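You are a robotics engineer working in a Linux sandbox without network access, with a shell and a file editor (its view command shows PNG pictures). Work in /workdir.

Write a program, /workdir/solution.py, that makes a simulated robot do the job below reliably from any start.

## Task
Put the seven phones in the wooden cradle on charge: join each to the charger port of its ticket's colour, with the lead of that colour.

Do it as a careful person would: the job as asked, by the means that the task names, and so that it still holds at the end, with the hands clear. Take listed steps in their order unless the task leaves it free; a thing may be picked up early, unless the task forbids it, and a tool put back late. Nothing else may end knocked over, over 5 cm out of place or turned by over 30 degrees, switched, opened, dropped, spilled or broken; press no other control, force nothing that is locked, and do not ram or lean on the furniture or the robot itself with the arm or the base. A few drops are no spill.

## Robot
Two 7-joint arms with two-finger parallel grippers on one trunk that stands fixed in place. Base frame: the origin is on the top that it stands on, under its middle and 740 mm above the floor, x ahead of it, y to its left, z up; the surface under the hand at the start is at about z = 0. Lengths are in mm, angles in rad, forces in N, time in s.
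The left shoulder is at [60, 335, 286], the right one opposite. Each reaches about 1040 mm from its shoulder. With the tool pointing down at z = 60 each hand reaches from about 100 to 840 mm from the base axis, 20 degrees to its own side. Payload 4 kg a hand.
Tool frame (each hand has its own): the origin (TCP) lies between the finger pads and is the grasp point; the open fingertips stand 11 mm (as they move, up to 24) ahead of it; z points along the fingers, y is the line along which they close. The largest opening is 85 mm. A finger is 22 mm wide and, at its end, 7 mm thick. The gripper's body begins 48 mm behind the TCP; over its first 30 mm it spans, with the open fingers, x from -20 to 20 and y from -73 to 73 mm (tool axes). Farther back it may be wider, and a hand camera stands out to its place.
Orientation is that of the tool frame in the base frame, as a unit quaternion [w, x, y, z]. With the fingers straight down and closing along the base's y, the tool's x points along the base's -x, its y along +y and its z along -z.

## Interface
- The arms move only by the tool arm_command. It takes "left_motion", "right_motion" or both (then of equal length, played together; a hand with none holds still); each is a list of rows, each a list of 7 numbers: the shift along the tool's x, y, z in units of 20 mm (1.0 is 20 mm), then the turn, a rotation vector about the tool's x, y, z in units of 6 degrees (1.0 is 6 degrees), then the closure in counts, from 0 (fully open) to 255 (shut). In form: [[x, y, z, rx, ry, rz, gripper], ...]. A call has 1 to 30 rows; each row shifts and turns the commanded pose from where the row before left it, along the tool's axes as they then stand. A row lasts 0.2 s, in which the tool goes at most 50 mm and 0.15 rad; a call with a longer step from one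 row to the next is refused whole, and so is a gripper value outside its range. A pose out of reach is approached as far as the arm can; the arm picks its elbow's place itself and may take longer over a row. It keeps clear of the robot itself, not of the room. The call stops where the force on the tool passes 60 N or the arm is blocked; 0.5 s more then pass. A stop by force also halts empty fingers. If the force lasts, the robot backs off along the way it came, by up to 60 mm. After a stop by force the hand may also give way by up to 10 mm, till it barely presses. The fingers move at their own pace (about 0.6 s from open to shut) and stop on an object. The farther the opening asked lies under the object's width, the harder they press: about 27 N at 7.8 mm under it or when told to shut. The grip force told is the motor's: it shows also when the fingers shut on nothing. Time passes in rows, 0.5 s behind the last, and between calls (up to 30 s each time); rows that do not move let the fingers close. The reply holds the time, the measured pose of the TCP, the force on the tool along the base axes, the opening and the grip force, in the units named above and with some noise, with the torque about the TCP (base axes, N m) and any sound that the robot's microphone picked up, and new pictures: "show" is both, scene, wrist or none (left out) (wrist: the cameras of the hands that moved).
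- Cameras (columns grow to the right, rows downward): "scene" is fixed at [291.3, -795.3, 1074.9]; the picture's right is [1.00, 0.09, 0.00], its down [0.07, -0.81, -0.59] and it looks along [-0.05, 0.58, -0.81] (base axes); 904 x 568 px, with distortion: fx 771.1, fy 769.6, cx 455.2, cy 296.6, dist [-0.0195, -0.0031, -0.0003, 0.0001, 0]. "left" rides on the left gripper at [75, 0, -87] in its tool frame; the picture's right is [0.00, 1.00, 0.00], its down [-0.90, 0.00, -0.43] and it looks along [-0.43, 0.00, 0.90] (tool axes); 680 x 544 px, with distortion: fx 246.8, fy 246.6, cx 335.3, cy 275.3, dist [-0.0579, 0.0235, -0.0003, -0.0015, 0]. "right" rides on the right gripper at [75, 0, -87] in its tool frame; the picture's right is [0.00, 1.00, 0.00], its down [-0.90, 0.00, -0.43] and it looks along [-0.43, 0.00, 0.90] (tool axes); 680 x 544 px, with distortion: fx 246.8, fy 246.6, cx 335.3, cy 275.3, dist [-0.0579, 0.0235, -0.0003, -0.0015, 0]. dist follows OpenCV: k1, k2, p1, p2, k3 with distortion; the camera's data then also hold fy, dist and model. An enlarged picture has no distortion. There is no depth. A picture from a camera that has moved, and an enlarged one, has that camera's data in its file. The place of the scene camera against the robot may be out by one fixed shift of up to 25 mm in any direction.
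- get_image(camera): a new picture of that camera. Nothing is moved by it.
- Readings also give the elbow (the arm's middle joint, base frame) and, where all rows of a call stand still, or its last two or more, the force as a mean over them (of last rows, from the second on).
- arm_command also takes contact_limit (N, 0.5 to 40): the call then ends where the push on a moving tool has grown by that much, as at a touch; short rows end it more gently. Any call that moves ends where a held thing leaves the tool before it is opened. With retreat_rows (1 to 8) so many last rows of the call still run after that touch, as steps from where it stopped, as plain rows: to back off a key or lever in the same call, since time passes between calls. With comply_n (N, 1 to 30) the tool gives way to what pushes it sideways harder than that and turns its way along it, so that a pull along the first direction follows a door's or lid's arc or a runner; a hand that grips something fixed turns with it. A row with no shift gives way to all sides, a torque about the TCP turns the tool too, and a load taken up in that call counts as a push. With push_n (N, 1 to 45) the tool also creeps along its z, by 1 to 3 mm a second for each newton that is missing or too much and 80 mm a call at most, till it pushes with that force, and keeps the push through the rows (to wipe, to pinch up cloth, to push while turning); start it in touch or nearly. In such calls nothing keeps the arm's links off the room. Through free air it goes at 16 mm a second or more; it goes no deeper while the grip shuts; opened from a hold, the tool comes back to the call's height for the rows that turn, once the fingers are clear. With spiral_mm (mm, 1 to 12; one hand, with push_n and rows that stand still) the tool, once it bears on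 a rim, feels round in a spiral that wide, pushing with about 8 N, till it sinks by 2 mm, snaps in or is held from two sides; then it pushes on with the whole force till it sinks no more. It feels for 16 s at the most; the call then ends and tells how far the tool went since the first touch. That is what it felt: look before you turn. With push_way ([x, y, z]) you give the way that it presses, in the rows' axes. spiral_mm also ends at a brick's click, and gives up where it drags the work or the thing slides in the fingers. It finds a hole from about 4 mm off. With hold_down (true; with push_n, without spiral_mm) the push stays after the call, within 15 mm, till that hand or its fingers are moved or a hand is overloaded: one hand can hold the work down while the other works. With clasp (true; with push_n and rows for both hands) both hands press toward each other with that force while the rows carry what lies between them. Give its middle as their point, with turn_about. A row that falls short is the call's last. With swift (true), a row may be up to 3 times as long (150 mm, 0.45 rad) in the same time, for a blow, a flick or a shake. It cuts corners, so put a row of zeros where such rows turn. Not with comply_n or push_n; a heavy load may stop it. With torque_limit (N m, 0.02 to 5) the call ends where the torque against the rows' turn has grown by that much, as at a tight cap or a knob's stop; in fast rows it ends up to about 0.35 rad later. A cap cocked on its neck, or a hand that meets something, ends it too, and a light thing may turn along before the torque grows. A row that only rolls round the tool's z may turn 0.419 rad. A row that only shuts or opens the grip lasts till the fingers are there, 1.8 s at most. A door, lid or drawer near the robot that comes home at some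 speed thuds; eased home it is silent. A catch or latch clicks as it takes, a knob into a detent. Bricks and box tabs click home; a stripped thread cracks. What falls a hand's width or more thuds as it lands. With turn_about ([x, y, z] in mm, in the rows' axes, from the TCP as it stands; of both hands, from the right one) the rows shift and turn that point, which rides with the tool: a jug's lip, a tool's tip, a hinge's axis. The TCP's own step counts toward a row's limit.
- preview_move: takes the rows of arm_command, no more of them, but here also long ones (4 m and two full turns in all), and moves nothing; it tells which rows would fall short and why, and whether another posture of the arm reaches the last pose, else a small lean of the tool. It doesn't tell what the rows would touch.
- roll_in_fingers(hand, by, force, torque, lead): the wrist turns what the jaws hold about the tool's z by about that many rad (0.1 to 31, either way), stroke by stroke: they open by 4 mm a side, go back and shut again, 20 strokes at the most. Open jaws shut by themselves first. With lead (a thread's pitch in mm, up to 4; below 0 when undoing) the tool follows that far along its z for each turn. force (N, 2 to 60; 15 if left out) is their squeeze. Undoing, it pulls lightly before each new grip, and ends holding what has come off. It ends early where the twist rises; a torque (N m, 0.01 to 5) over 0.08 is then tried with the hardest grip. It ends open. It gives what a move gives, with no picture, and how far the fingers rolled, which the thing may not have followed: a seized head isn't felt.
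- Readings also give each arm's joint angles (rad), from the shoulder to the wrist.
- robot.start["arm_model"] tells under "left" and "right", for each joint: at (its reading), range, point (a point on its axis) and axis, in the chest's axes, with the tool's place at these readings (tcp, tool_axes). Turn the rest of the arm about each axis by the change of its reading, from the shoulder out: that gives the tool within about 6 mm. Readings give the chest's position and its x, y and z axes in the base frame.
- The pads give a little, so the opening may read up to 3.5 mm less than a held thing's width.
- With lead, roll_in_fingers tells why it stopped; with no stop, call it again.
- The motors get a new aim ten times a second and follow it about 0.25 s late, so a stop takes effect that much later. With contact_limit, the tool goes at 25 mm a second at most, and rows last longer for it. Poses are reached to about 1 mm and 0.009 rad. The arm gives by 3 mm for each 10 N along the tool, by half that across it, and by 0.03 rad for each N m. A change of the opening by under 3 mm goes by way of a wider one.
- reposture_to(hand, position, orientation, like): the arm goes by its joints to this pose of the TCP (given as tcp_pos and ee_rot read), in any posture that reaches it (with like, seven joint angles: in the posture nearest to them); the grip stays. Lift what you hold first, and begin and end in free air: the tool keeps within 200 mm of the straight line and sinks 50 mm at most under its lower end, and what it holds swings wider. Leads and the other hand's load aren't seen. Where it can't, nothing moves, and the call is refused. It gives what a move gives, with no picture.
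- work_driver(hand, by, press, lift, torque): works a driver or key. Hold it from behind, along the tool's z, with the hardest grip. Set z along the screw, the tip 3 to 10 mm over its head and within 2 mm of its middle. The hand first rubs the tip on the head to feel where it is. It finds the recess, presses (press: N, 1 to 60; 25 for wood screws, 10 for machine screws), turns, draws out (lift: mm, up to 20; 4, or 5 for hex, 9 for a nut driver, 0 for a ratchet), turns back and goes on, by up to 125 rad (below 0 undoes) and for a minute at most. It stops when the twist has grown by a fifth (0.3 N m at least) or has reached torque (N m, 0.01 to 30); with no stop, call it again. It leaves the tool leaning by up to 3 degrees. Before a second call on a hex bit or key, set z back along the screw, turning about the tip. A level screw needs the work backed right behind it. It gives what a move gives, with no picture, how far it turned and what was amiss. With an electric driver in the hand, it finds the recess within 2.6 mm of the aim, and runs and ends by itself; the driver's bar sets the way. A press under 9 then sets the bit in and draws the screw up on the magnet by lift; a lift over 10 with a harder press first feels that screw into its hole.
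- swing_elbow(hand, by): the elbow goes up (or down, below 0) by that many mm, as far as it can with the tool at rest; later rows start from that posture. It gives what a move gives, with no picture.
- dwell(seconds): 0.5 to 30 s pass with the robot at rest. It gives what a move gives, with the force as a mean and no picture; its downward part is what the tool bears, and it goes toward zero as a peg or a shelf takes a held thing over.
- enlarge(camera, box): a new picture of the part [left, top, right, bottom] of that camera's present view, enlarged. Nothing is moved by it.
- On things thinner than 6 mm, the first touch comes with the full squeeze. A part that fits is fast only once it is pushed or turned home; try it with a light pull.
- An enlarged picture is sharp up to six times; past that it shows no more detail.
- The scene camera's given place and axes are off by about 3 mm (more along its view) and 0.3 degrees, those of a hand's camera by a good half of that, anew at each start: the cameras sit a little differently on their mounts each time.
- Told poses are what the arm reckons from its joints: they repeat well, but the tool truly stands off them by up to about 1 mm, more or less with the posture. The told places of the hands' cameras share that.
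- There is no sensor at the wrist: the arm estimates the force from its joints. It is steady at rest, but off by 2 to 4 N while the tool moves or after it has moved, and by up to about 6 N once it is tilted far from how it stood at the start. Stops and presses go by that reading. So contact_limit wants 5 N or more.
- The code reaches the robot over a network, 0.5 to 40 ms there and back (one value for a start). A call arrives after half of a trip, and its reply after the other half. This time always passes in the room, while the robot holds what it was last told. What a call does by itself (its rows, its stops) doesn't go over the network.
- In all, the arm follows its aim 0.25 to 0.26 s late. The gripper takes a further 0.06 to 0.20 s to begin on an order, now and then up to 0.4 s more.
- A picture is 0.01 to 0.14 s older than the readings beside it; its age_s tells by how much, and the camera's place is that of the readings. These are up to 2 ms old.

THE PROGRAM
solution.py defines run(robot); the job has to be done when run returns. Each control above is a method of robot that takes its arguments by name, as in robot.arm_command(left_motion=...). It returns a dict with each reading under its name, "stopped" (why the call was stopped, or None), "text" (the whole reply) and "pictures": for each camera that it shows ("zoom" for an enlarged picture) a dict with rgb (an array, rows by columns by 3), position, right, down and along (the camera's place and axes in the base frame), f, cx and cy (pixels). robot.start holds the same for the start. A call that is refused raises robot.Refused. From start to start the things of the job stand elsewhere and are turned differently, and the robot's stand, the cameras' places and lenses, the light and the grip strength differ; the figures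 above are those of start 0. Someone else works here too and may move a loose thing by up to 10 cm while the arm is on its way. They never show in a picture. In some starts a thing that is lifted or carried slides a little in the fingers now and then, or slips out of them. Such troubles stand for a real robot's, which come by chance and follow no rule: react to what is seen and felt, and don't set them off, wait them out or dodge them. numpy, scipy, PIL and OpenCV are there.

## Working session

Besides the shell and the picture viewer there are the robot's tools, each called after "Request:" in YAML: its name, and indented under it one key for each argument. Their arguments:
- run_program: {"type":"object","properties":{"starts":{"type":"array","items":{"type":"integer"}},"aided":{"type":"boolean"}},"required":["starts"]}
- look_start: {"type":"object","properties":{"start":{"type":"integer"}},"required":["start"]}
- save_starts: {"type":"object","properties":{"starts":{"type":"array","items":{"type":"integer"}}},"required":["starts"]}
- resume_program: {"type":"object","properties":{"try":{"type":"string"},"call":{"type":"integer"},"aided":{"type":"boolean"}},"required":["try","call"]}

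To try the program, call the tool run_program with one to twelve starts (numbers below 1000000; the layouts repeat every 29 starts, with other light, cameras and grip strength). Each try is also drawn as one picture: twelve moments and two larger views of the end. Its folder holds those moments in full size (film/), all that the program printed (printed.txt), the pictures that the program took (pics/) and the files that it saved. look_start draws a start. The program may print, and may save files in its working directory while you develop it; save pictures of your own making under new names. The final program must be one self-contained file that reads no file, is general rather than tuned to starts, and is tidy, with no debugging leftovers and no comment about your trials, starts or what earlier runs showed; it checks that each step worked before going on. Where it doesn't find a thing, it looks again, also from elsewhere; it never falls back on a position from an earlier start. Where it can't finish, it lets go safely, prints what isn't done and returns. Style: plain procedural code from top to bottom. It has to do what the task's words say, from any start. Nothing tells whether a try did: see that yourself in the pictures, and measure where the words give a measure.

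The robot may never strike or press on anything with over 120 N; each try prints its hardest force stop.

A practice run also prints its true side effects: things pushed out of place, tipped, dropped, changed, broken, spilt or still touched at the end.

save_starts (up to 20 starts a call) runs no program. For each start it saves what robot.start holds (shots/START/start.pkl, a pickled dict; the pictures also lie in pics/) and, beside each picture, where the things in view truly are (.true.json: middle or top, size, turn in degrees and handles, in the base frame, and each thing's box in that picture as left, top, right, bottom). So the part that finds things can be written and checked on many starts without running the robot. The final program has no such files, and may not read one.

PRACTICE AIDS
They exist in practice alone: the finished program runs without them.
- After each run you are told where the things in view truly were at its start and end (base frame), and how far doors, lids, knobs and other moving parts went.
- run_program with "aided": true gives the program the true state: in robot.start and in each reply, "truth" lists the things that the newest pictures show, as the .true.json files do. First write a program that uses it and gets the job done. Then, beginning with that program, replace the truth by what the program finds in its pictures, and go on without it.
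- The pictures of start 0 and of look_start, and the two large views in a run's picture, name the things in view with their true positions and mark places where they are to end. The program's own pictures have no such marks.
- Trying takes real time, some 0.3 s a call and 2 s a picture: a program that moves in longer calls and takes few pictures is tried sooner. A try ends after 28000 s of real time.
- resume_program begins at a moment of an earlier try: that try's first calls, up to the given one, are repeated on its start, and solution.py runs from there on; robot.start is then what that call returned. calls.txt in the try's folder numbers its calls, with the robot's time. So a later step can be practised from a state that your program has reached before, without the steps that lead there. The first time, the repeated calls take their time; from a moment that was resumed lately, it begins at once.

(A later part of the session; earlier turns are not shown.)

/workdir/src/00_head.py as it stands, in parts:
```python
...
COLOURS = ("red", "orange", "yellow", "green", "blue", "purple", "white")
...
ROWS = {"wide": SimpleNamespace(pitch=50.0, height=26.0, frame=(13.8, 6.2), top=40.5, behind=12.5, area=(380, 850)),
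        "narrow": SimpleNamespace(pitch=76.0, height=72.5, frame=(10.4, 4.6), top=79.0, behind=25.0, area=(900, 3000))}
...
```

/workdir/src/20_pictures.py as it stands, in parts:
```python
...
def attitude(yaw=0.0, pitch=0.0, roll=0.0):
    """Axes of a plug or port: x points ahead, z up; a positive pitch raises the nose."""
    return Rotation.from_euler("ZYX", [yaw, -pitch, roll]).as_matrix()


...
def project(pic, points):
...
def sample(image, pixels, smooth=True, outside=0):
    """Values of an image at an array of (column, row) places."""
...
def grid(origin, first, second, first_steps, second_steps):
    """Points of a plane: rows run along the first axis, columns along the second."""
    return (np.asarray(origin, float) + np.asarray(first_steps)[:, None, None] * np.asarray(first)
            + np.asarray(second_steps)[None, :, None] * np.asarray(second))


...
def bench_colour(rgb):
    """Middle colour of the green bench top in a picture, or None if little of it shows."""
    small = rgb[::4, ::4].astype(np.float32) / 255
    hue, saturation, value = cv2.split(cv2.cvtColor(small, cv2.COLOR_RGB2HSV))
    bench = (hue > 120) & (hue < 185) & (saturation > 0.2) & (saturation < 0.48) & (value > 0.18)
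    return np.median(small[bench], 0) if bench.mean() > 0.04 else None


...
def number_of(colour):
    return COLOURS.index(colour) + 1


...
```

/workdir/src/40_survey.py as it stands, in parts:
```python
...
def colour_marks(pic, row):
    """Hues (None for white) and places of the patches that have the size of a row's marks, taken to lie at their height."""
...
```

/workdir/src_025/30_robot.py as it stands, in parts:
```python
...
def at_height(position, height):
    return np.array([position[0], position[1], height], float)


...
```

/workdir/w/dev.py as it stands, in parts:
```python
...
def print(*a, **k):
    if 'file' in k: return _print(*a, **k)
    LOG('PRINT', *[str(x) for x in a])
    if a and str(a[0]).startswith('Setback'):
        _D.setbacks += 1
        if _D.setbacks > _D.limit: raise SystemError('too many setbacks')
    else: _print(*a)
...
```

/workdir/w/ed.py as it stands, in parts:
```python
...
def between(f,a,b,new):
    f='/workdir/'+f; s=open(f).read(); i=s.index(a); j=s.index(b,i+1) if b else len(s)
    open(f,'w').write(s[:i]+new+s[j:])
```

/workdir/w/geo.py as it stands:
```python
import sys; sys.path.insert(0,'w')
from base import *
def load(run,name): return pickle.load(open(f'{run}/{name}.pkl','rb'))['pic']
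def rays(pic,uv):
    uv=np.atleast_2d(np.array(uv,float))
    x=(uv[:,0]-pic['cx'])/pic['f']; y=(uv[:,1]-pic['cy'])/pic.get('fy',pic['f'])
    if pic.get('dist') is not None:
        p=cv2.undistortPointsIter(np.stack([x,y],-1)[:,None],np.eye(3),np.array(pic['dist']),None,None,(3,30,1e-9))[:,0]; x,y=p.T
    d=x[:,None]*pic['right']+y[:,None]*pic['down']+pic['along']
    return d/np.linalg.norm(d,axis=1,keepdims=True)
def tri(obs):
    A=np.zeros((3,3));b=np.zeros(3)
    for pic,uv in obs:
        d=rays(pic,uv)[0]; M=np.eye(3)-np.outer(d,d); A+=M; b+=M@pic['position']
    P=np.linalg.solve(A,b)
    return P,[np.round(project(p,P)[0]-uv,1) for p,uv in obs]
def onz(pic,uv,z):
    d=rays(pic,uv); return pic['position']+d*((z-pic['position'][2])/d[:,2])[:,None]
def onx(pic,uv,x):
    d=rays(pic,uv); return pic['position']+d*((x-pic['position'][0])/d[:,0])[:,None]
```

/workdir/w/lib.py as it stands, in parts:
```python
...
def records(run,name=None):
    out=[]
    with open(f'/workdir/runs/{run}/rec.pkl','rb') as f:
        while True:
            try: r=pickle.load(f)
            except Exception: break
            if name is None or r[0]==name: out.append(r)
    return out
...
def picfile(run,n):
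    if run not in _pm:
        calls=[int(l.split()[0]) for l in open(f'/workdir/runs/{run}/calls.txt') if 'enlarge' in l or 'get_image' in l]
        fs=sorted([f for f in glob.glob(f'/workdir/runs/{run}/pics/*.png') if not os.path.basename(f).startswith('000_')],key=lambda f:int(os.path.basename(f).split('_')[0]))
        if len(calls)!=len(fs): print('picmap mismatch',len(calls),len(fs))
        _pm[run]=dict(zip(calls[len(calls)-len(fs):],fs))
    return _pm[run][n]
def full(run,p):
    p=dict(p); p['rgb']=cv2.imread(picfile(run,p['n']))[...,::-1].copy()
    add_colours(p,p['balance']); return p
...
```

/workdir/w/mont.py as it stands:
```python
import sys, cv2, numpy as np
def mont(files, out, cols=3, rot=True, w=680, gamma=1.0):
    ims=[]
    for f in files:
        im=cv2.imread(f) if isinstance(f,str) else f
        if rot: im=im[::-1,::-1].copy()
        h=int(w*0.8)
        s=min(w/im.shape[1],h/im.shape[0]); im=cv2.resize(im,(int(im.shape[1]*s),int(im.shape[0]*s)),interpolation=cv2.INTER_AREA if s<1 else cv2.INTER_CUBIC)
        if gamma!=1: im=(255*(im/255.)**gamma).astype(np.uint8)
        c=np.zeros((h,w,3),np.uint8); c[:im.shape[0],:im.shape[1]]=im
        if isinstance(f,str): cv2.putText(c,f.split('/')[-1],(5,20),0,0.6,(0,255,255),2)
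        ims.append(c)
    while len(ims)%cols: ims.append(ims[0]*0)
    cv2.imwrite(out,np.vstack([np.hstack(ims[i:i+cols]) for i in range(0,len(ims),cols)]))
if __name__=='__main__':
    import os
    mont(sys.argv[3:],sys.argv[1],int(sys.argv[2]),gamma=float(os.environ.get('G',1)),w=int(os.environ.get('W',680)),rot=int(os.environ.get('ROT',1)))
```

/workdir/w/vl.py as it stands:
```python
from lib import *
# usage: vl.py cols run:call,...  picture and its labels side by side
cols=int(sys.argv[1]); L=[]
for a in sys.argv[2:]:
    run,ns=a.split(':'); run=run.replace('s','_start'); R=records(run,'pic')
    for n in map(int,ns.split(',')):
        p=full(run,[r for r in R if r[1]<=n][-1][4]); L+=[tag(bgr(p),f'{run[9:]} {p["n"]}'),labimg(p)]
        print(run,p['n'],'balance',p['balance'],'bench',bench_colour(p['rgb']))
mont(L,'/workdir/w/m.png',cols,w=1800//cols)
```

View /workdir/w/m.png

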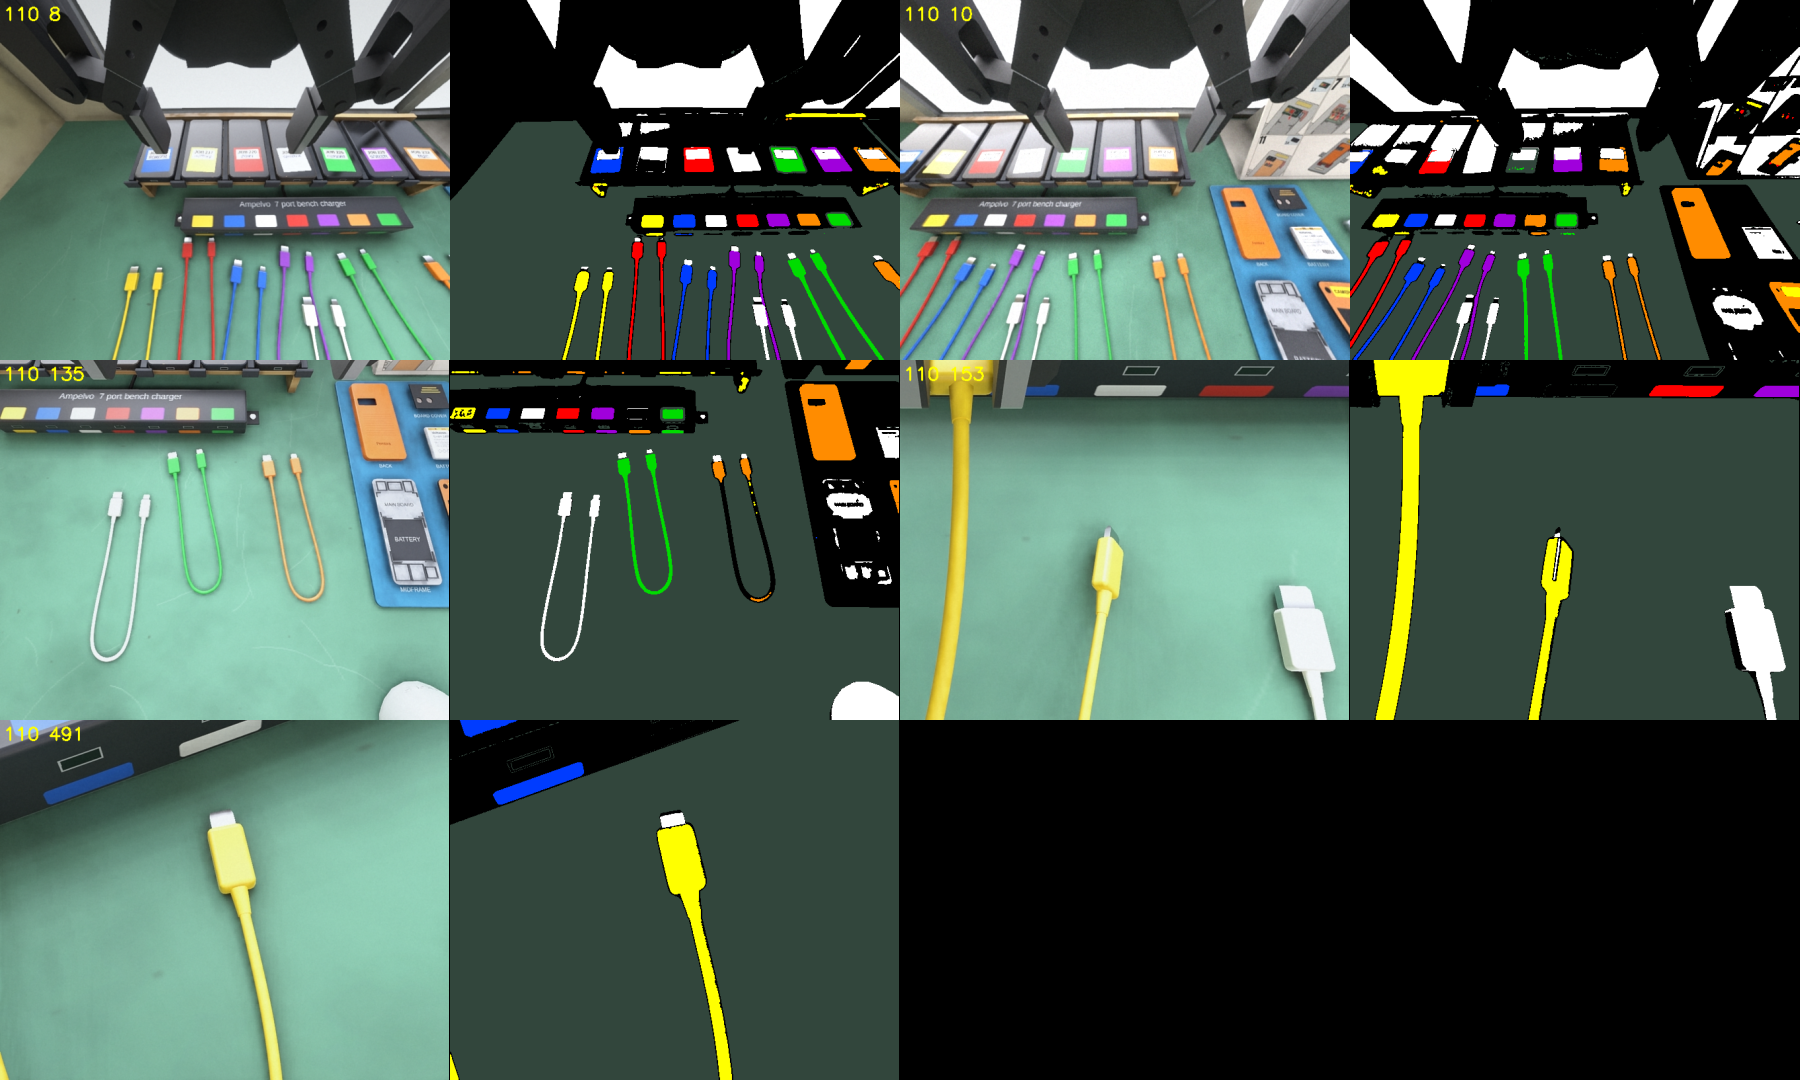

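```bash
cd /workdir && cat > w/t.py <<'E'
from lib import *
run='025_start110'; R=records(run,'pic')
def P(n): return full(run,[r for r in R if r[1]<=n][-1][4])
p=P(135); print(p['rgb'].shape)
k=680/450
def at(p,x,y,r=4):
    u,v=int(680-1-x*k),int(544-1-y*k)
    for du in range(-r,r+1): print(du,p['rgb'][v,u+du],'h %.0f s %.2f'%(p['hue'][v,u+du],p['saturation'][v,u+du]),p['labels'][v,u+du])
    print()
at(p,272,520-360); at(p,311,540-360); at(p,187,413-360,1); at(p,268,465-360,2)
p=P(8); at(p,200,168,1); at(p,200,172,1)
p=P(10); at(p,953-900,163,1); at(p,1130-900,165,1);at(p,1073-900,165,1)
E
python3 w/t.py; cat w/c_eval.py | head -70
```

```text
(545, 680, 3)
-4 [127 173 153] h 145 s 0.30 8
-3 [128 179 158] h 149 s 0.32 8
-2 [133 186 165] h 150 s 0.32 8
-1 [136 190 170] h 151 s 0.33 8
0 [137 193 172] h 151 s 0.33 8
1 [137 195 173] h 151 s 0.33 8
2 [140 197 175] h 151 s 0.33 8
3 [141 201 178] h 151 s 0.33 8
4 [142 201 178] h 151 s 0.33 8

-4 [183 159 106] h 51 s 0.39 0
-3 [140 149 116] h 83 s 0.27 0
-2 [128 164 141] h 131 s 0.24 8
-1 [126 173 153] h 147 s 0.30 8
0 [128 180 159] h 150 s 0.32 8
1 [134 188 166] h 150 s 0.33 8
2 [136 190 169] h 150 s 0.33 8
3 [138 194 171] h 150 s 0.33 8
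4 [141 197 174] h 150 s 0.33 8

-1 [240 232 192] h 66 s 0.22 0
0 [238 230 191] h 66 s 0.22 0
1 [238 230 190] h 66 s 0.22 0

-2 [236 206 149] h 32 s 0.46 2
-1 [238 208 150] h 32 s 0.47 2
0 [237 208 150] h 32 s 0.47 2
1 [237 207 149] h 32 s 0.47 2
2 [237 207 148] h 32 s 0.47 2

-1 [248 254 192] h 76 s 0.28 0
0 [247 253 191] h 76 s 0.28 0
1 [248 252 191] h 75 s 0.28 0

-1 [152 153 144] h 91 s 0.12 0
0 [152 152 144] h 91 s 0.11 0
1 [153 153 145] h 91 s 0.11 0

-1 [255 255 213] h 77 s 0.22 0
0 [255 255 209] h 77 s 0.22 0
1 [255 255 206] h 76 s 0.23 0

-1 [229 170 248] h 266 s 0.37 6
0 [240 165 253] h 283 s 0.42 6
1 [243 163 253] h 291 s 0.43 6

-1 [173 255 193] h 130 s 0.43 8
0 [172 254 193] h 130 s 0.44 8
1 [174 255 196] h 130 s 0.44 8

from lib import *
import collections
old={}
for f in sorted(glob.glob('/workdir/src_025/*.py'))[:2]: exec(open(f).read(),old)
D=pickle.load(open('colours.pkl','rb'))
G=collections.defaultdict(list)
for d in D: G[d['run'],d['n']].append(d)
res=[]
keys=[k for i,k in enumerate(G) if np.nanmax(np.append(G[k][0]['bench'],0))>0.6 or i%4==0 or G[k][0]['src'].startswith('mark')]
print(len(G),len(keys))
for run,n in keys:
    ds=G[run,n]; rgb=cv2.imread(picfile(run,n))[...,::-1].copy(); a,b=dict(rgb=rgb),dict(rgb=rgb)
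    old['add_colours'](a,ds[0]['balance']); add_colours(b,ds[0]['balance'])
    for d in ds:
        s=[sample(p['labels'],d['px'],smooth=False)==number_of(d['colour']) for p in (a,b)]
        if 'cable' in d['src']: s=[x.reshape(5,3).any(1) for x in s]
        res.append((run,n,d['src'],d['colour'],s[0].mean(),s[1].mean()))
pickle.dump(res,open('c_res.pkl','wb'))
for src in sorted({r[2] for r in res}):
    print('%-12s'%src,*['%s %d: %d>%d '%(c[:3],len(x),(x[:,0]<0.7).sum(),(x[:,1]<0.7).sum()) for c in COLOURS if len(x:=np.array([r[4:] for r in res if r[2]==src and r[3]==c]))])
print('worse',[(r[0][1:3]+'s'+r[0][9:],)+r[1:4] for r in res if r[5]<0.7<=r[4]][:30])
print('bad',[(r[0][1:3]+'s'+r[0][9:],)+r[1:4] for r in res if r[5]<0.7 and r[2] in('close','map')][:40])
```

```bash
cd /workdir && cat > w/t.py <<'E'
from lib import *
run='025_start110'; R=records(run,'pic')
def P(n): return full(run,[r for r in R if r[1]<=n][-1][4])
p=P(135); print(p['rgb'].shape)
k=680/450
def at(p,x,y,r=4):
    u,v=int(680-1-x*k),int(544-1-y*k)
    for du in range(-r,r+1): print(du,p['rgb'][v,u+du],'h %.0f s %.2f'%(p['hue'][v,u+du],p['saturation'][v,u+du]),p['labels'][v,u+du])
    print()
at(p,280,520-360); at(p,315,540-360); at(p,117,505-360,1)
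E
python3 w/t.py; cat w/c_collect.py; cat w/c_plot.py
```

```text
(545, 680, 3)
-4 [131 183 161] h 149 s 0.32 8
-3 [128 179 157] h 149 s 0.32 8
-2 [124 173 152] h 148 s 0.32 8
-1 [125 170 148] h 143 s 0.29 8
0 [133 162 136] h 118 s 0.21 0
1 [158 158 120] h 73 s 0.28 0
2 [204 177 122] h 50 s 0.38 0
3 [241 202 137] h 42 s 0.44 0
4 [238 201 135] h 46 s 0.42 0

-4 [141 179 158] h 136 s 0.24 8
-3 [147 167 136] h 98 s 0.23 0
-2 [179 168 123] h 61 s 0.30 0
-1 [225 191 131] h 47 s 0.41 0
0 [246 203 134] h 34 s 0.51 0
1 [224 181 115] h 44 s 0.46 0
2 [183 159 106] h 51 s 0.39 0
3 [140 149 116] h 83 s 0.27 0
4 [128 164 141] h 131 s 0.24 8

-1 [239 243 247] h 147 s 0.07 7
0 [239 243 247] h 146 s 0.07 7
1 [238 243 246] h 146 s 0.07 7

from lib import *
out=[]
for run in sorted(os.path.basename(r) for p in ('019','022','025') for r in glob.glob(f'/workdir/runs/{p}_start*')):
    R=records(run); pics=[r[4] for r in R if r[0]=='pic']
    cache={}
    def raw(p):
        if p['n'] not in cache:
            rgb=cv2.imread(picfile(run,p['n']))[...,::-1].copy(); b=bench_colour(rgb)
            cache.clear(); cache[p['n']]=cv2.GaussianBlur(rgb.astype(np.float32)/255,(0,0),0.7),(b if b is not None else np.full(3,np.nan))
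        return cache[p['n']]
    def add(p,pts,colour,src):
        im,b=raw(p); px=project(p,pts); h,w=im.shape[:2]
        ok=(px[:,0]>3)&(px[:,0]<w-4)&(px[:,1]>3)&(px[:,1]<h-4)
        if ok.all(): out.append(dict(run=run,n=p['n'],colour=colour,src=src,px=px,rgb=sample(im,px),bench=b,balance=p['balance']))
    ports=[r for r in R if r[0]=='find_ports']
    if not ports: continue
    n_ports=ports[-1][2]; ports=ports[-1][4]
    for p in pics:
        if p['n']<n_ports and p.get('dist') is not None and p['n']<=10:
            for (c,k),port in ports.items():
                row=ROWS[k]; m=at_height(port.centre,row.top)+(row.behind if k=='wide' else 13)*X
                add(p,grid(m,X,Y,np.linspace(-3,3,3),np.linspace(-8,8,5)).reshape(-1,3),c,'mark_'+k)
    lastmap=-99
    for name,n0,n1,a,r in R:
        if name=='map_bench': lastmap=n1
        if name=='plugs_in_views':
            good=[q for q in r if q.score>0.5 and q.centre[2]<8]
            close=[p for p in pics if p['n']<=n1][-3:]; far=[p for p in pics if p['n']<=lastmap][-3:] if n1-lastmap<9 else []
            for src,ps in (('close',close),('map',far)):
                for p in ps:
                    for q in good:
                        L,W,H=BODY[q.kind]; m=4 if src=='map' else 2
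                        add(p,q.centre+grid((0,0,H/2),X,Y,np.linspace(m-L/2,L/2-m,5),np.linspace(m-W/2,W/2-m,3)).reshape(-1,3)@q.axes.T,q.colour,src)
                        add(p,at_height(q.centre,2)+grid((0,0,0),X,Y,np.linspace(-40,-20,5),np.linspace(-1.5,1.5,3)).reshape(-1,3)@attitude(angles_of(q.axes)[0]).T,q.colour,src+'_cable')
    print(run,len(out),flush=True)
pickle.dump(out,open('/workdir/w/colours.pkl','wb'))
from lib import *
D=pickle.load(open('colours.pkl','rb'))
def panel(xs,ys,cs,xr,yr,title,W=900,H=430):
    im=np.full((H,W,3),40,np.uint8)
    P=lambda x,y:(int((x-xr[0])/(xr[1]-xr[0])*(W-1)),int(H-1-(y-yr[0])/(yr[1]-yr[0])*(H-1)))
    for x in np.arange(np.ceil(xr[0]/20)*20,xr[1],20): cv2.line(im,P(x,yr[0]),P(x,yr[1]),(80,80,80)); cv2.putText(im,'%d'%x,(P(x,0)[0]+2,H-4),0,0.4,(255,255,255))
    for y in np.arange(0,yr[1],0.1):
        if y>=yr[0]: cv2.line(im,P(xr[0],y),P(xr[1],y),(80,80,80)); cv2.putText(im,'%.1f'%y,(2,P(0,y)[1]-2),0,0.4,(255,255,255))
    for x,y,c in zip(xs,ys,cs): cv2.circle(im,P(x,y),2,[int(v) for v in PAL[number_of(c)]] if c!='bench' else (160,160,90),-1)
    cv2.putText(im,title,(40,18),0,0.6,(255,255,255),1); return im
rows=[]
for srcs in (('close','map'),('mark_wide','mark_narrow')):
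    S=[d for d in D if d['src'] in srcs]
    raw=np.array([np.median(d['rgb'],0) for d in S]+[d['bench'] for d in S[::5]]); bal=np.array([d['balance'] for d in S+S[::5]]); cs=[d['colour'] for d in S]+['bench']*len(S[::5])
    ok=np.isfinite(raw).all(1); raw,bal,cs=raw[ok],bal[ok],[c for c,o in zip(cs,ok) if o]
    h,s,v=cv2.cvtColor((raw*bal).astype(np.float32)[None],cv2.COLOR_RGB2HSV)[0].T; h=(h+40)%360-40
    rows.append(np.hstack([panel(h,s,cs,(-40,320),(0,1),srcs[0]+' hue/sat'),panel(h,raw.max(1),cs,(-20,80),(0.3,1.02),'hue/raw max')]))
cv2.imwrite('m.png',np.vstack(rows))
```

```bash
cd /workdir && cat > w/e.py <<'E'
from ed import *
between('src/20_pictures.py','    raw = cv2.GaussianBlur(pic["rgb"]','    hue, saturation, value = cv2.split(cv2.cvtColor(restored','''    raw, bench = pic["rgb"].astype(np.float32) / 255, bench_colour(pic["rgb"])
    level = float((bench * balance).max()) if bench is not None else 0.42
    rgb = raw * balance.astype(np.float32)
    # An overexposed channel of a vivid colour is taken to be as bright as the bench's brightness suggests.
    clipped = np.clip((raw - 0.88) / 0.1, 0, 1) * (raw.min(2, keepdims=True) < 0.7)
    restored = rgb + clipped * np.maximum(np.float32(1.65 * level) - rgb, 0)
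    rgb, restored = (cv2.GaussianBlur(image, (0, 0), 0.7) for image in (rgb, restored))
''')
between('src/40_survey.py','def colour_marks','def line_up','''def colour_marks(pic, row):
    """Hues (None for white) and places of the patches that have the size of a row's marks, taken to lie at their height."""
    points = grid(row.top * Z, X, Y, np.arange(200, 680.0), np.arange(-500, 500.0))
    labels, hues, saturation, grey = (sample(pic[name], project(pic, points), smooth=False)
                                      for name in ("labels", "hue", "saturation", "grey"))
    masks = {colour: labels == number_of(colour) for colour in COLOURS}
    masks["pale"] = (saturation > 0.17) & (grey > 0.65)
    marks = []
    for colour, mask in masks.items():
        mask = cv2.morphologyEx(np.uint8(mask), cv2.MORPH_OPEN, np.ones((9, 9), np.uint8))
        count, parts, stats, middles = cv2.connectedComponentsWithStats(mask)
        for part in range(1, count):
            (_, _, across, deep, area), (j, i) = stats[part], middles[part].round().astype(int)
            if row.area[0] < area < row.area[1] and area > 0.6 * across * deep and across > 0.5 * row.pitch:
                hue = None if colour == "white" else np.median((hues[parts == part] + 40) % 360 - 40)
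                marks.append((hue, points[i, j]))
    return marks


''')
E
cd w && python3 e.py && cat > t_marks.py <<'E'
from lib import *
old={}
for f in sorted(glob.glob('/workdir/src_025/*.py')): exec(open(f).read(),old)
for run in sorted(os.path.basename(r) for p in ('016','019','020','021','022','025') for r in glob.glob(f'/workdir/runs/{p}_start*')):
    if not os.path.exists(f'/workdir/runs/{run}/rec.pkl'): continue
    R=records(run); ports=[r for r in R if r[0]=='find_ports']
    if not ports: continue
    n_ports=ports[-1][2]; ports=ports[-1][4]
    pics=[r[4] for r in R if r[0]=='pic' and r[1]<n_ports and r[4].get('dist') is not None]
    out=[]
    for env in (old,globals()):
        ps=[]
        for p in pics[:2]:
            p=dict(p); p['rgb']=cv2.imread(picfile(run,p['n']))[...,::-1].copy(); env['add_colours'](p,p['balance']); ps.append(p)
        s=''
        for kind,row in ROWS.items():
            m=[env['colour_marks'](p,row) for p in ps]; r=env['line_up'](m[0]+m[1],row.pitch)
            if r is None: s+=f' {kind}:NONE'; continue
            middle,yaw,off=r; ax=attitude(yaw); c=at_height(middle-row.behind*ax[:,0],row.height)
            e=np.array([c+off[col]*ax[:,1]-ports[col,kind].centre for col in COLOURS])
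            s+=f' {kind}: n{len(m[0])}+{len(m[1])} dx{e[:,0].mean():5.1f} dy{np.abs(e[:,1]).max():4.1f}'
        out.append(s)
    print(run[:3],run[9:],len(pics),' |'.join(out),flush=True)
E
python3 t_marks.py; cd ..; python3 w/vl.py 4 025s110:8,10,135,131,133,153
```

```text
016 0 2  wide: n12+11 dx  1.2 dy 1.0 narrow: n8+8 dx -2.1 dy 3.6 | wide: n8+10 dx  1.2 dy 1.0 narrow: n8+10 dx -2.1 dy 4.0
016 13 2  wide: n10+10 dx  1.4 dy 0.2 narrow: n7+5 dx  0.5 dy 5.0 | wide: n10+10 dx  1.4 dy 0.2 narrow: n7+6 dx  0.7 dy 4.9
016 3 2  wide: n13+17 dx  0.9 dy 0.3 narrow: n8+6 dx -2.6 dy 3.1 | wide: n12+11 dx  0.9 dy 0.3 narrow: n9+6 dx -2.3 dy 3.0
016 4 2  wide: n8+12 dx  1.3 dy 0.2 narrow: n8+8 dx -2.6 dy 3.5 | wide: n8+14 dx  1.3 dy 0.2 narrow: n7+6 dx -2.3 dy 3.5
016 5 2  wide: n8+13 dx  2.0 dy 0.3 narrow: n7+8 dx -1.5 dy 3.1 | wide: n6+13 dx  2.0 dy 0.3 narrow: n7+10 dx -1.3 dy 3.1
016 7 2  wide: n10+14 dx  1.0 dy 0.2 narrow: n6+10 dx -1.7 dy 3.3 | wide: n10+13 dx  1.0 dy 0.2 narrow: n8+11 dx -1.9 dy 3.3
019 58 2  wide: n11+17 dx  0.8 dy 0.7 narrow: n6+9 dx  1.2 dy 5.4 | wide: n8+11 dx  0.8 dy 0.7 narrow: n7+9 dx  1.3 dy 5.5
019 62 2  wide: n6+12 dx  2.2 dy 0.9 narrow: n11+8 dx  0.0 dy 3.2 | wide: n9+14 dx  2.2 dy 0.9 narrow: n12+7 dx -0.1 dy 3.1
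019 63 2  wide: n8+12 dx  1.5 dy 0.2 narrow: n7+8 dx -1.2 dy 3.1 | wide: n7+12 dx  1.5 dy 0.2 narrow: n7+9 dx -1.4 dy 3.2
019 78 2  wide: n7+10 dx  2.1 dy 0.5 narrow: n6+8 dx -1.6 dy 3.4 | wide: n6+12 dx  2.1 dy 0.5 narrow: n6+8 dx -1.6 dy 3.4
019 96 2  wide: n11+13 dx  3.0 dy 0.7 narrow: n9+7 dx -0.3 dy 3.2 | wide: n10+14 dx  3.0 dy 0.7 narrow: n7+6 dx -0.3 dy 3.4
020 0 2  wide: n8+12 dx  1.2 dy 0.9 narrow: n9+7 dx -0.4 dy 0.7 | wide: n8+9 dx  1.2 dy 0.9 narrow: n8+9 dx -0.3 dy 0.9
020 1 2  wide: n11+13 dx  2.0 dy 0.5 narrow: n10+6 dx -0.3 dy 0.3 | wide: n12+11 dx  2.0 dy 0.5 narrow: n9+8 dx  0.1 dy 0.4
020 3 2  wide: n11+11 dx  1.1 dy 0.1 narrow: n8+7 dx -0.6 dy 0.3 | wide: n12+11 dx  1.1 dy 0.1 narrow: n9+7 dx -0.2 dy 0.5
020 4 2  wide: n9+16 dx  1.4 dy 0.2 narrow: n8+7 dx -0.7 dy 0.5 | wide: n7+11 dx  1.4 dy 0.2 narrow: n6+6 dx -0.6 dy 0.3
020 5 2  wide: n8+13 dx  2.2 dy 0.0 narrow: n7+7 dx -0.5 dy 0.2 | wide: n6+11 dx  2.2 dy 0.0 narrow: n7+10 dx -0.4 dy 0.1
020 7 2  wide: n7+12 dx  1.0 dy 0.3 narrow: n6+11 dx -0.4 dy 0.4 | wide: n9+14 dx  1.0 dy 0.3 narrow: n7+12 dx -0.5 dy 0.4
021 13 2  wide: n11+11 dx  1.6 dy 0.4 narrow: n8+5 dx -0.3 dy 0.1 | wide: n11+9 dx  1.6 dy 0.4 narrow: n8+6 dx -0.2 dy 0.0
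021 3 2  wide: n12+14 dx  1.1 dy 0.3 narrow: n8+6 dx -0.5 dy 0.0 | wide: n12+13 dx  1.1 dy 0.3 narrow: n8+6 dx -0.4 dy 0.1
022 101 2  wide: n11+11 dx  1.1 dy 0.5 narrow: n9+7 dx  0.5 dy 0.8 | wide: n10+10 dx  1.3 dy 0.5 narrow: n9+7 dx  0.3 dy 0.7
022 102 2  wide: n9+8 dx  1.3 dy 0.6 narrow: n7+10 dx -0.2 dy 0.1 | wide: n10+10 dx  1.3 dy 0.6 narrow: n9+9 dx -0.1 dy 0.2
022 103 2  wide: n11+8 dx  1.8 dy 0.1 narrow: n10+7 dx  0.0 dy 0.5 | wide: n11+8 dx  1.8 dy 0.2 narrow: n9+8 dx  0.0 dy 0.6
022 104 2  wide: n9+9 dx  1.1 dy 0.5 narrow: n7+10 dx -0.7 dy 0.6 | wide: n10+11 dx  1.2 dy 0.6 narrow: n6+11 dx -0.4 dy 0.6
022 105 2  wide: n9+8 dx  1.1 dy 0.3 narrow: n8+7 dx -1.3 dy 0.0 | wide: n11+8 dx  1.1 dy 0.3 narrow: n10+6 dx -1.1 dy 0.1
022 106 2  wide: n11+10 dx  1.4 dy 0.8 narrow: n8+8 dx -0.3 dy 0.4 | wide: n9+10 dx  1.4 dy 0.8 narrow: n6+6 dx -0.3 dy 0.4
022 107 2  wide: n6+10 dx  2.1 dy 0.9 narrow: n6+8 dx -0.2 dy 0.6 | wide: n6+10 dx  2.1 dy 0.9 narrow: n6+8 dx -0.1 dy 0.7
022 108 2  wide: n12+12 dx  1.9 dy 0.6 narrow: n8+6 dx  0.1 dy 1.0 | wide: n12+9 dx  1.9 dy 0.6 narrow: n9+9 dx  0.3 dy 1.1
025 109 2  wide: n8+15 dx  1.6 dy 0.8 narrow: n6+8 dx -0.5 dy 0.6 | wide: n8+13 dx  1.7 dy 0.8 narrow: n7+8 dx -0.1 dy 0.7
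025 110 12  wide: n8+11 dx  1.8 dy 0.6 narrow:NONE | wide: n11+18 dx  1.8 dy 0.5 narrow: n17+16 dx  0.1 dy 1.0
025 111 2  wide: n8+16 dx  2.5 dy 0.2 narrow: n10+7 dx  0.8 dy 0.5 | wide: n9+12 dx  2.5 dy 0.2 narrow: n9+6 dx  0.8 dy 0.6
025 112 2  wide: n10+16 dx  2.5 dy 0.1 narrow: n9+6 dx  0.7 dy 0.2 | wide: n9+11 dx  2.5 dy 0.1 narrow: n6+6 dx  0.7 dy 0.2
025 113 2  wide: n13+12 dx  2.9 dy 0.3 narrow: n9+7 dx  1.0 dy 0.4 | wide: n13+14 dx  2.9 dy 0.3 narrow: n10+8 dx  1.2 dy 0.3
025 114 2  wide: n10+14 dx  2.6 dy 0.2 narrow: n8+8 dx  0.7 dy 0.3 | wide: n11+14 dx  2.6 dy 0.3 narrow: n11+8 dx  0.6 dy 0.5
025 115 2  wide: n10+12 dx  1.2 dy 0.5 narrow: n8+6 dx -0.8 dy 0.0 | wide: n10+11 dx  1.2 dy 0.5 narrow: n9+7 dx -0.7 dy 0.2
025 116 2  wide: n7+12 dx  1.0 dy 0.2 narrow: n8+10 dx -0.2 dy 0.0 | wide: n10+14 dx  1.0 dy 0.1 narrow: n12+11 dx  0.1 dy 0.0
025 117 2  wide: n12+9 dx  1.9 dy 0.2 narrow: n8+6 dx -0.2 dy 0.8 | wide: n11+9 dx  1.9 dy 0.2 narrow: n10+7 dx  0.2 dy 0.5
025 118 2  wide: n9+9 dx  1.2 dy 0.2 narrow: n10+10 dx -1.2 dy 0.1 | wide: n10+10 dx  1.2 dy 0.3 narrow: n11+12 dx -1.3 dy 0.1
025 119 2  wide: n10+10 dx  1.7 dy 0.5 narrow: n8+6 dx  0.2 dy 0.5 | wide: n8+10 dx  1.8 dy 0.5 narrow: n10+6 dx  0.2 dy 0.3
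025 120 2  wide: n14+13 dx  1.6 dy 0.9 narrow: n6+7 dx  0.0 dy 0.7 | wide: n11+11 dx  1.6 dy 0.9 narrow: n6+8 dx  0.0 dy 0.8
025_start110 8 balance [0.94 1.   0.95] bench [0.38 0.56 0.47]
025_start110 10 balance [0.94 1.   0.95] bench [0.47 0.68 0.59]
025_start110 135 balance [0.95 1.   0.95] bench [0.55 0.78 0.69]
025_start110 131 balance [0.95 1.   0.95] bench [0.36 0.53 0.45]
025_start110 133 balance [0.95 1.   0.95] bench [0.42 0.61 0.53]
025_start110 153 balance [0.95 1.   0.95] bench [0.5  0.71 0.62]
```

View /workdir/w/m.png

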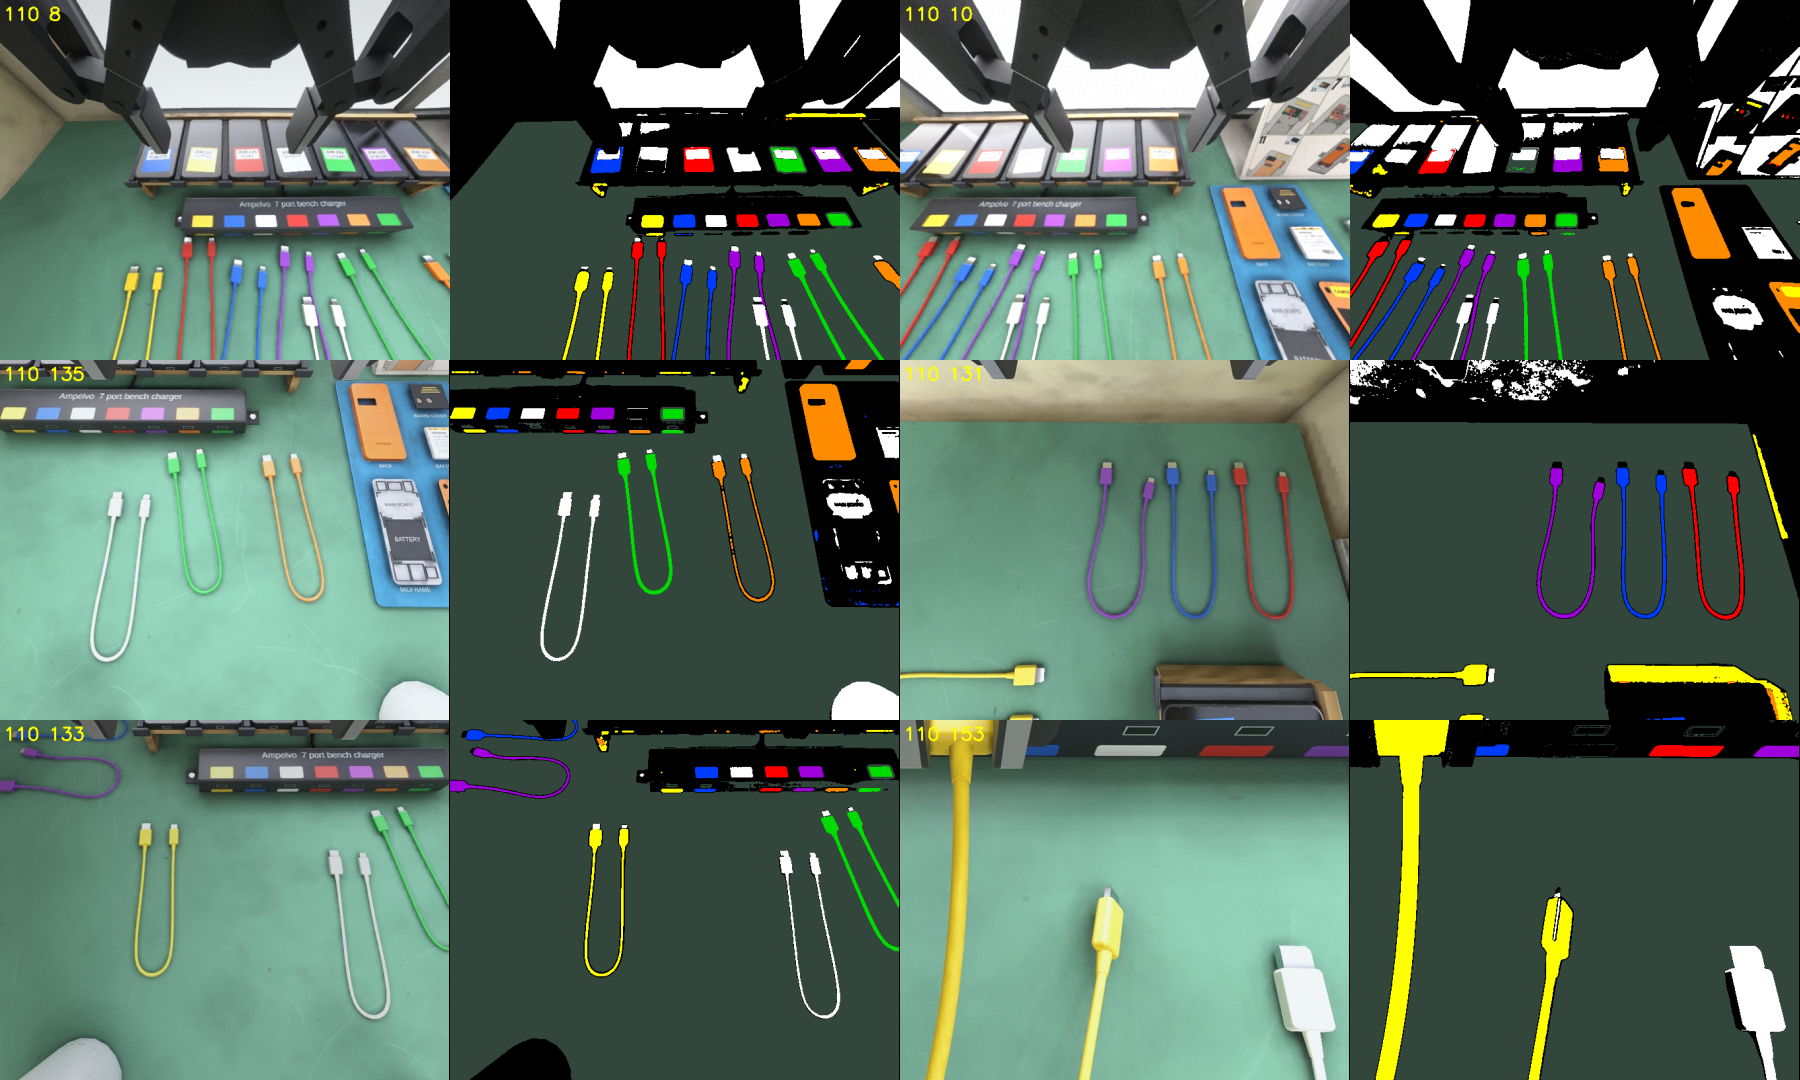

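```bash
cd /workdir && python3 w/vl.py 4 025s109:378,558 025s118:467,539 025s110:216,278 && python3 w/lg.py 025_start118 418 470
```

```text
025_start109 378 balance [1.   1.   0.98] bench [0.48 0.69 0.61]
025_start109 558 balance [1.   1.   0.98] bench [0.46 0.65 0.58]
025_start118 467 balance [0.99 1.   0.91] bench [0.44 0.65 0.6 ]
025_start118 539 balance [0.99 1.   0.91] bench [0.47 0.71 0.65]
025_start110 216 balance [0.95 1.   0.95] bench [0.46 0.66 0.58]
025_start110 278 balance [0.95 1.   0.95] bench [0.46 0.65 0.57]
#419 >start_lead orange
#419 guesses_on = (<orange wide [432.0 -179.9 3.] ypr[-24. -0. 0.] s1.00>, <orange narrow [415.0 -215.9 3.] ypr[-24. -0. 0.] s1.00>)
#426 seen = (<orange wide [434.2 -180.6 2.9] ypr[-26. 1.6 -2.3] s0.56>, <orange narrow [417.0 -216.8 1.6] ypr[-25.6 2.1 14.4] s0.54>)
#426 plan_grip = <[412.4 -214.6 24.7] ypr[25.6 -0. 0.] o19.5 held=<orange narrow w12.5 rTrue [-5. -0. 21.7] ypr[0. -0. 0.]> room=2.5 s5.20>
#428 move right [413. -214.8 24.7] F [-1.5 -0.1 0.3] w 19.20
#429 picked w 12.50
#430 free_strip = 235.22
#430 >lay_out right 235.22
#439 move right [345.3 -176.3 26.2] F [-1.1 -0.7 0.9] w 12.50
#441 >work_on orange
#448 >start_lead orange
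#448 guesses_on = (<orange narrow [334.0 -141.9 3.] ypr[0. -0. 0.] s0.94>, <orange narrow [348.0 -176.9 3.] ypr[6. -0. 0.] s0.84>)
#455 seen = (<orange narrow [349.0 -177.6 3.1] ypr[7.7 0.7 -0.7] s0.72>, <orange wide [335.6 -141.9 3.6] ypr[-2.2 -0.4 -2.4] s0.54>)
#455 plan_grip = <[330.6 -141.7 24.7] ypr[2.2 -0. 0.] o23.0 held=<orange wide w16.0 rTrue [-5. -0. 20.7] ypr[0. -0. 0.]> room=2.5 s7.20>
#457 move right [330.6 -141.8 25.2] F [-1.7 -1.5 1.1] w 22.90
#458 picked w 16.10
#467 plug_lies_near = False
#467 free_strip = 235.22
#467 >lay_out right 235.22
```

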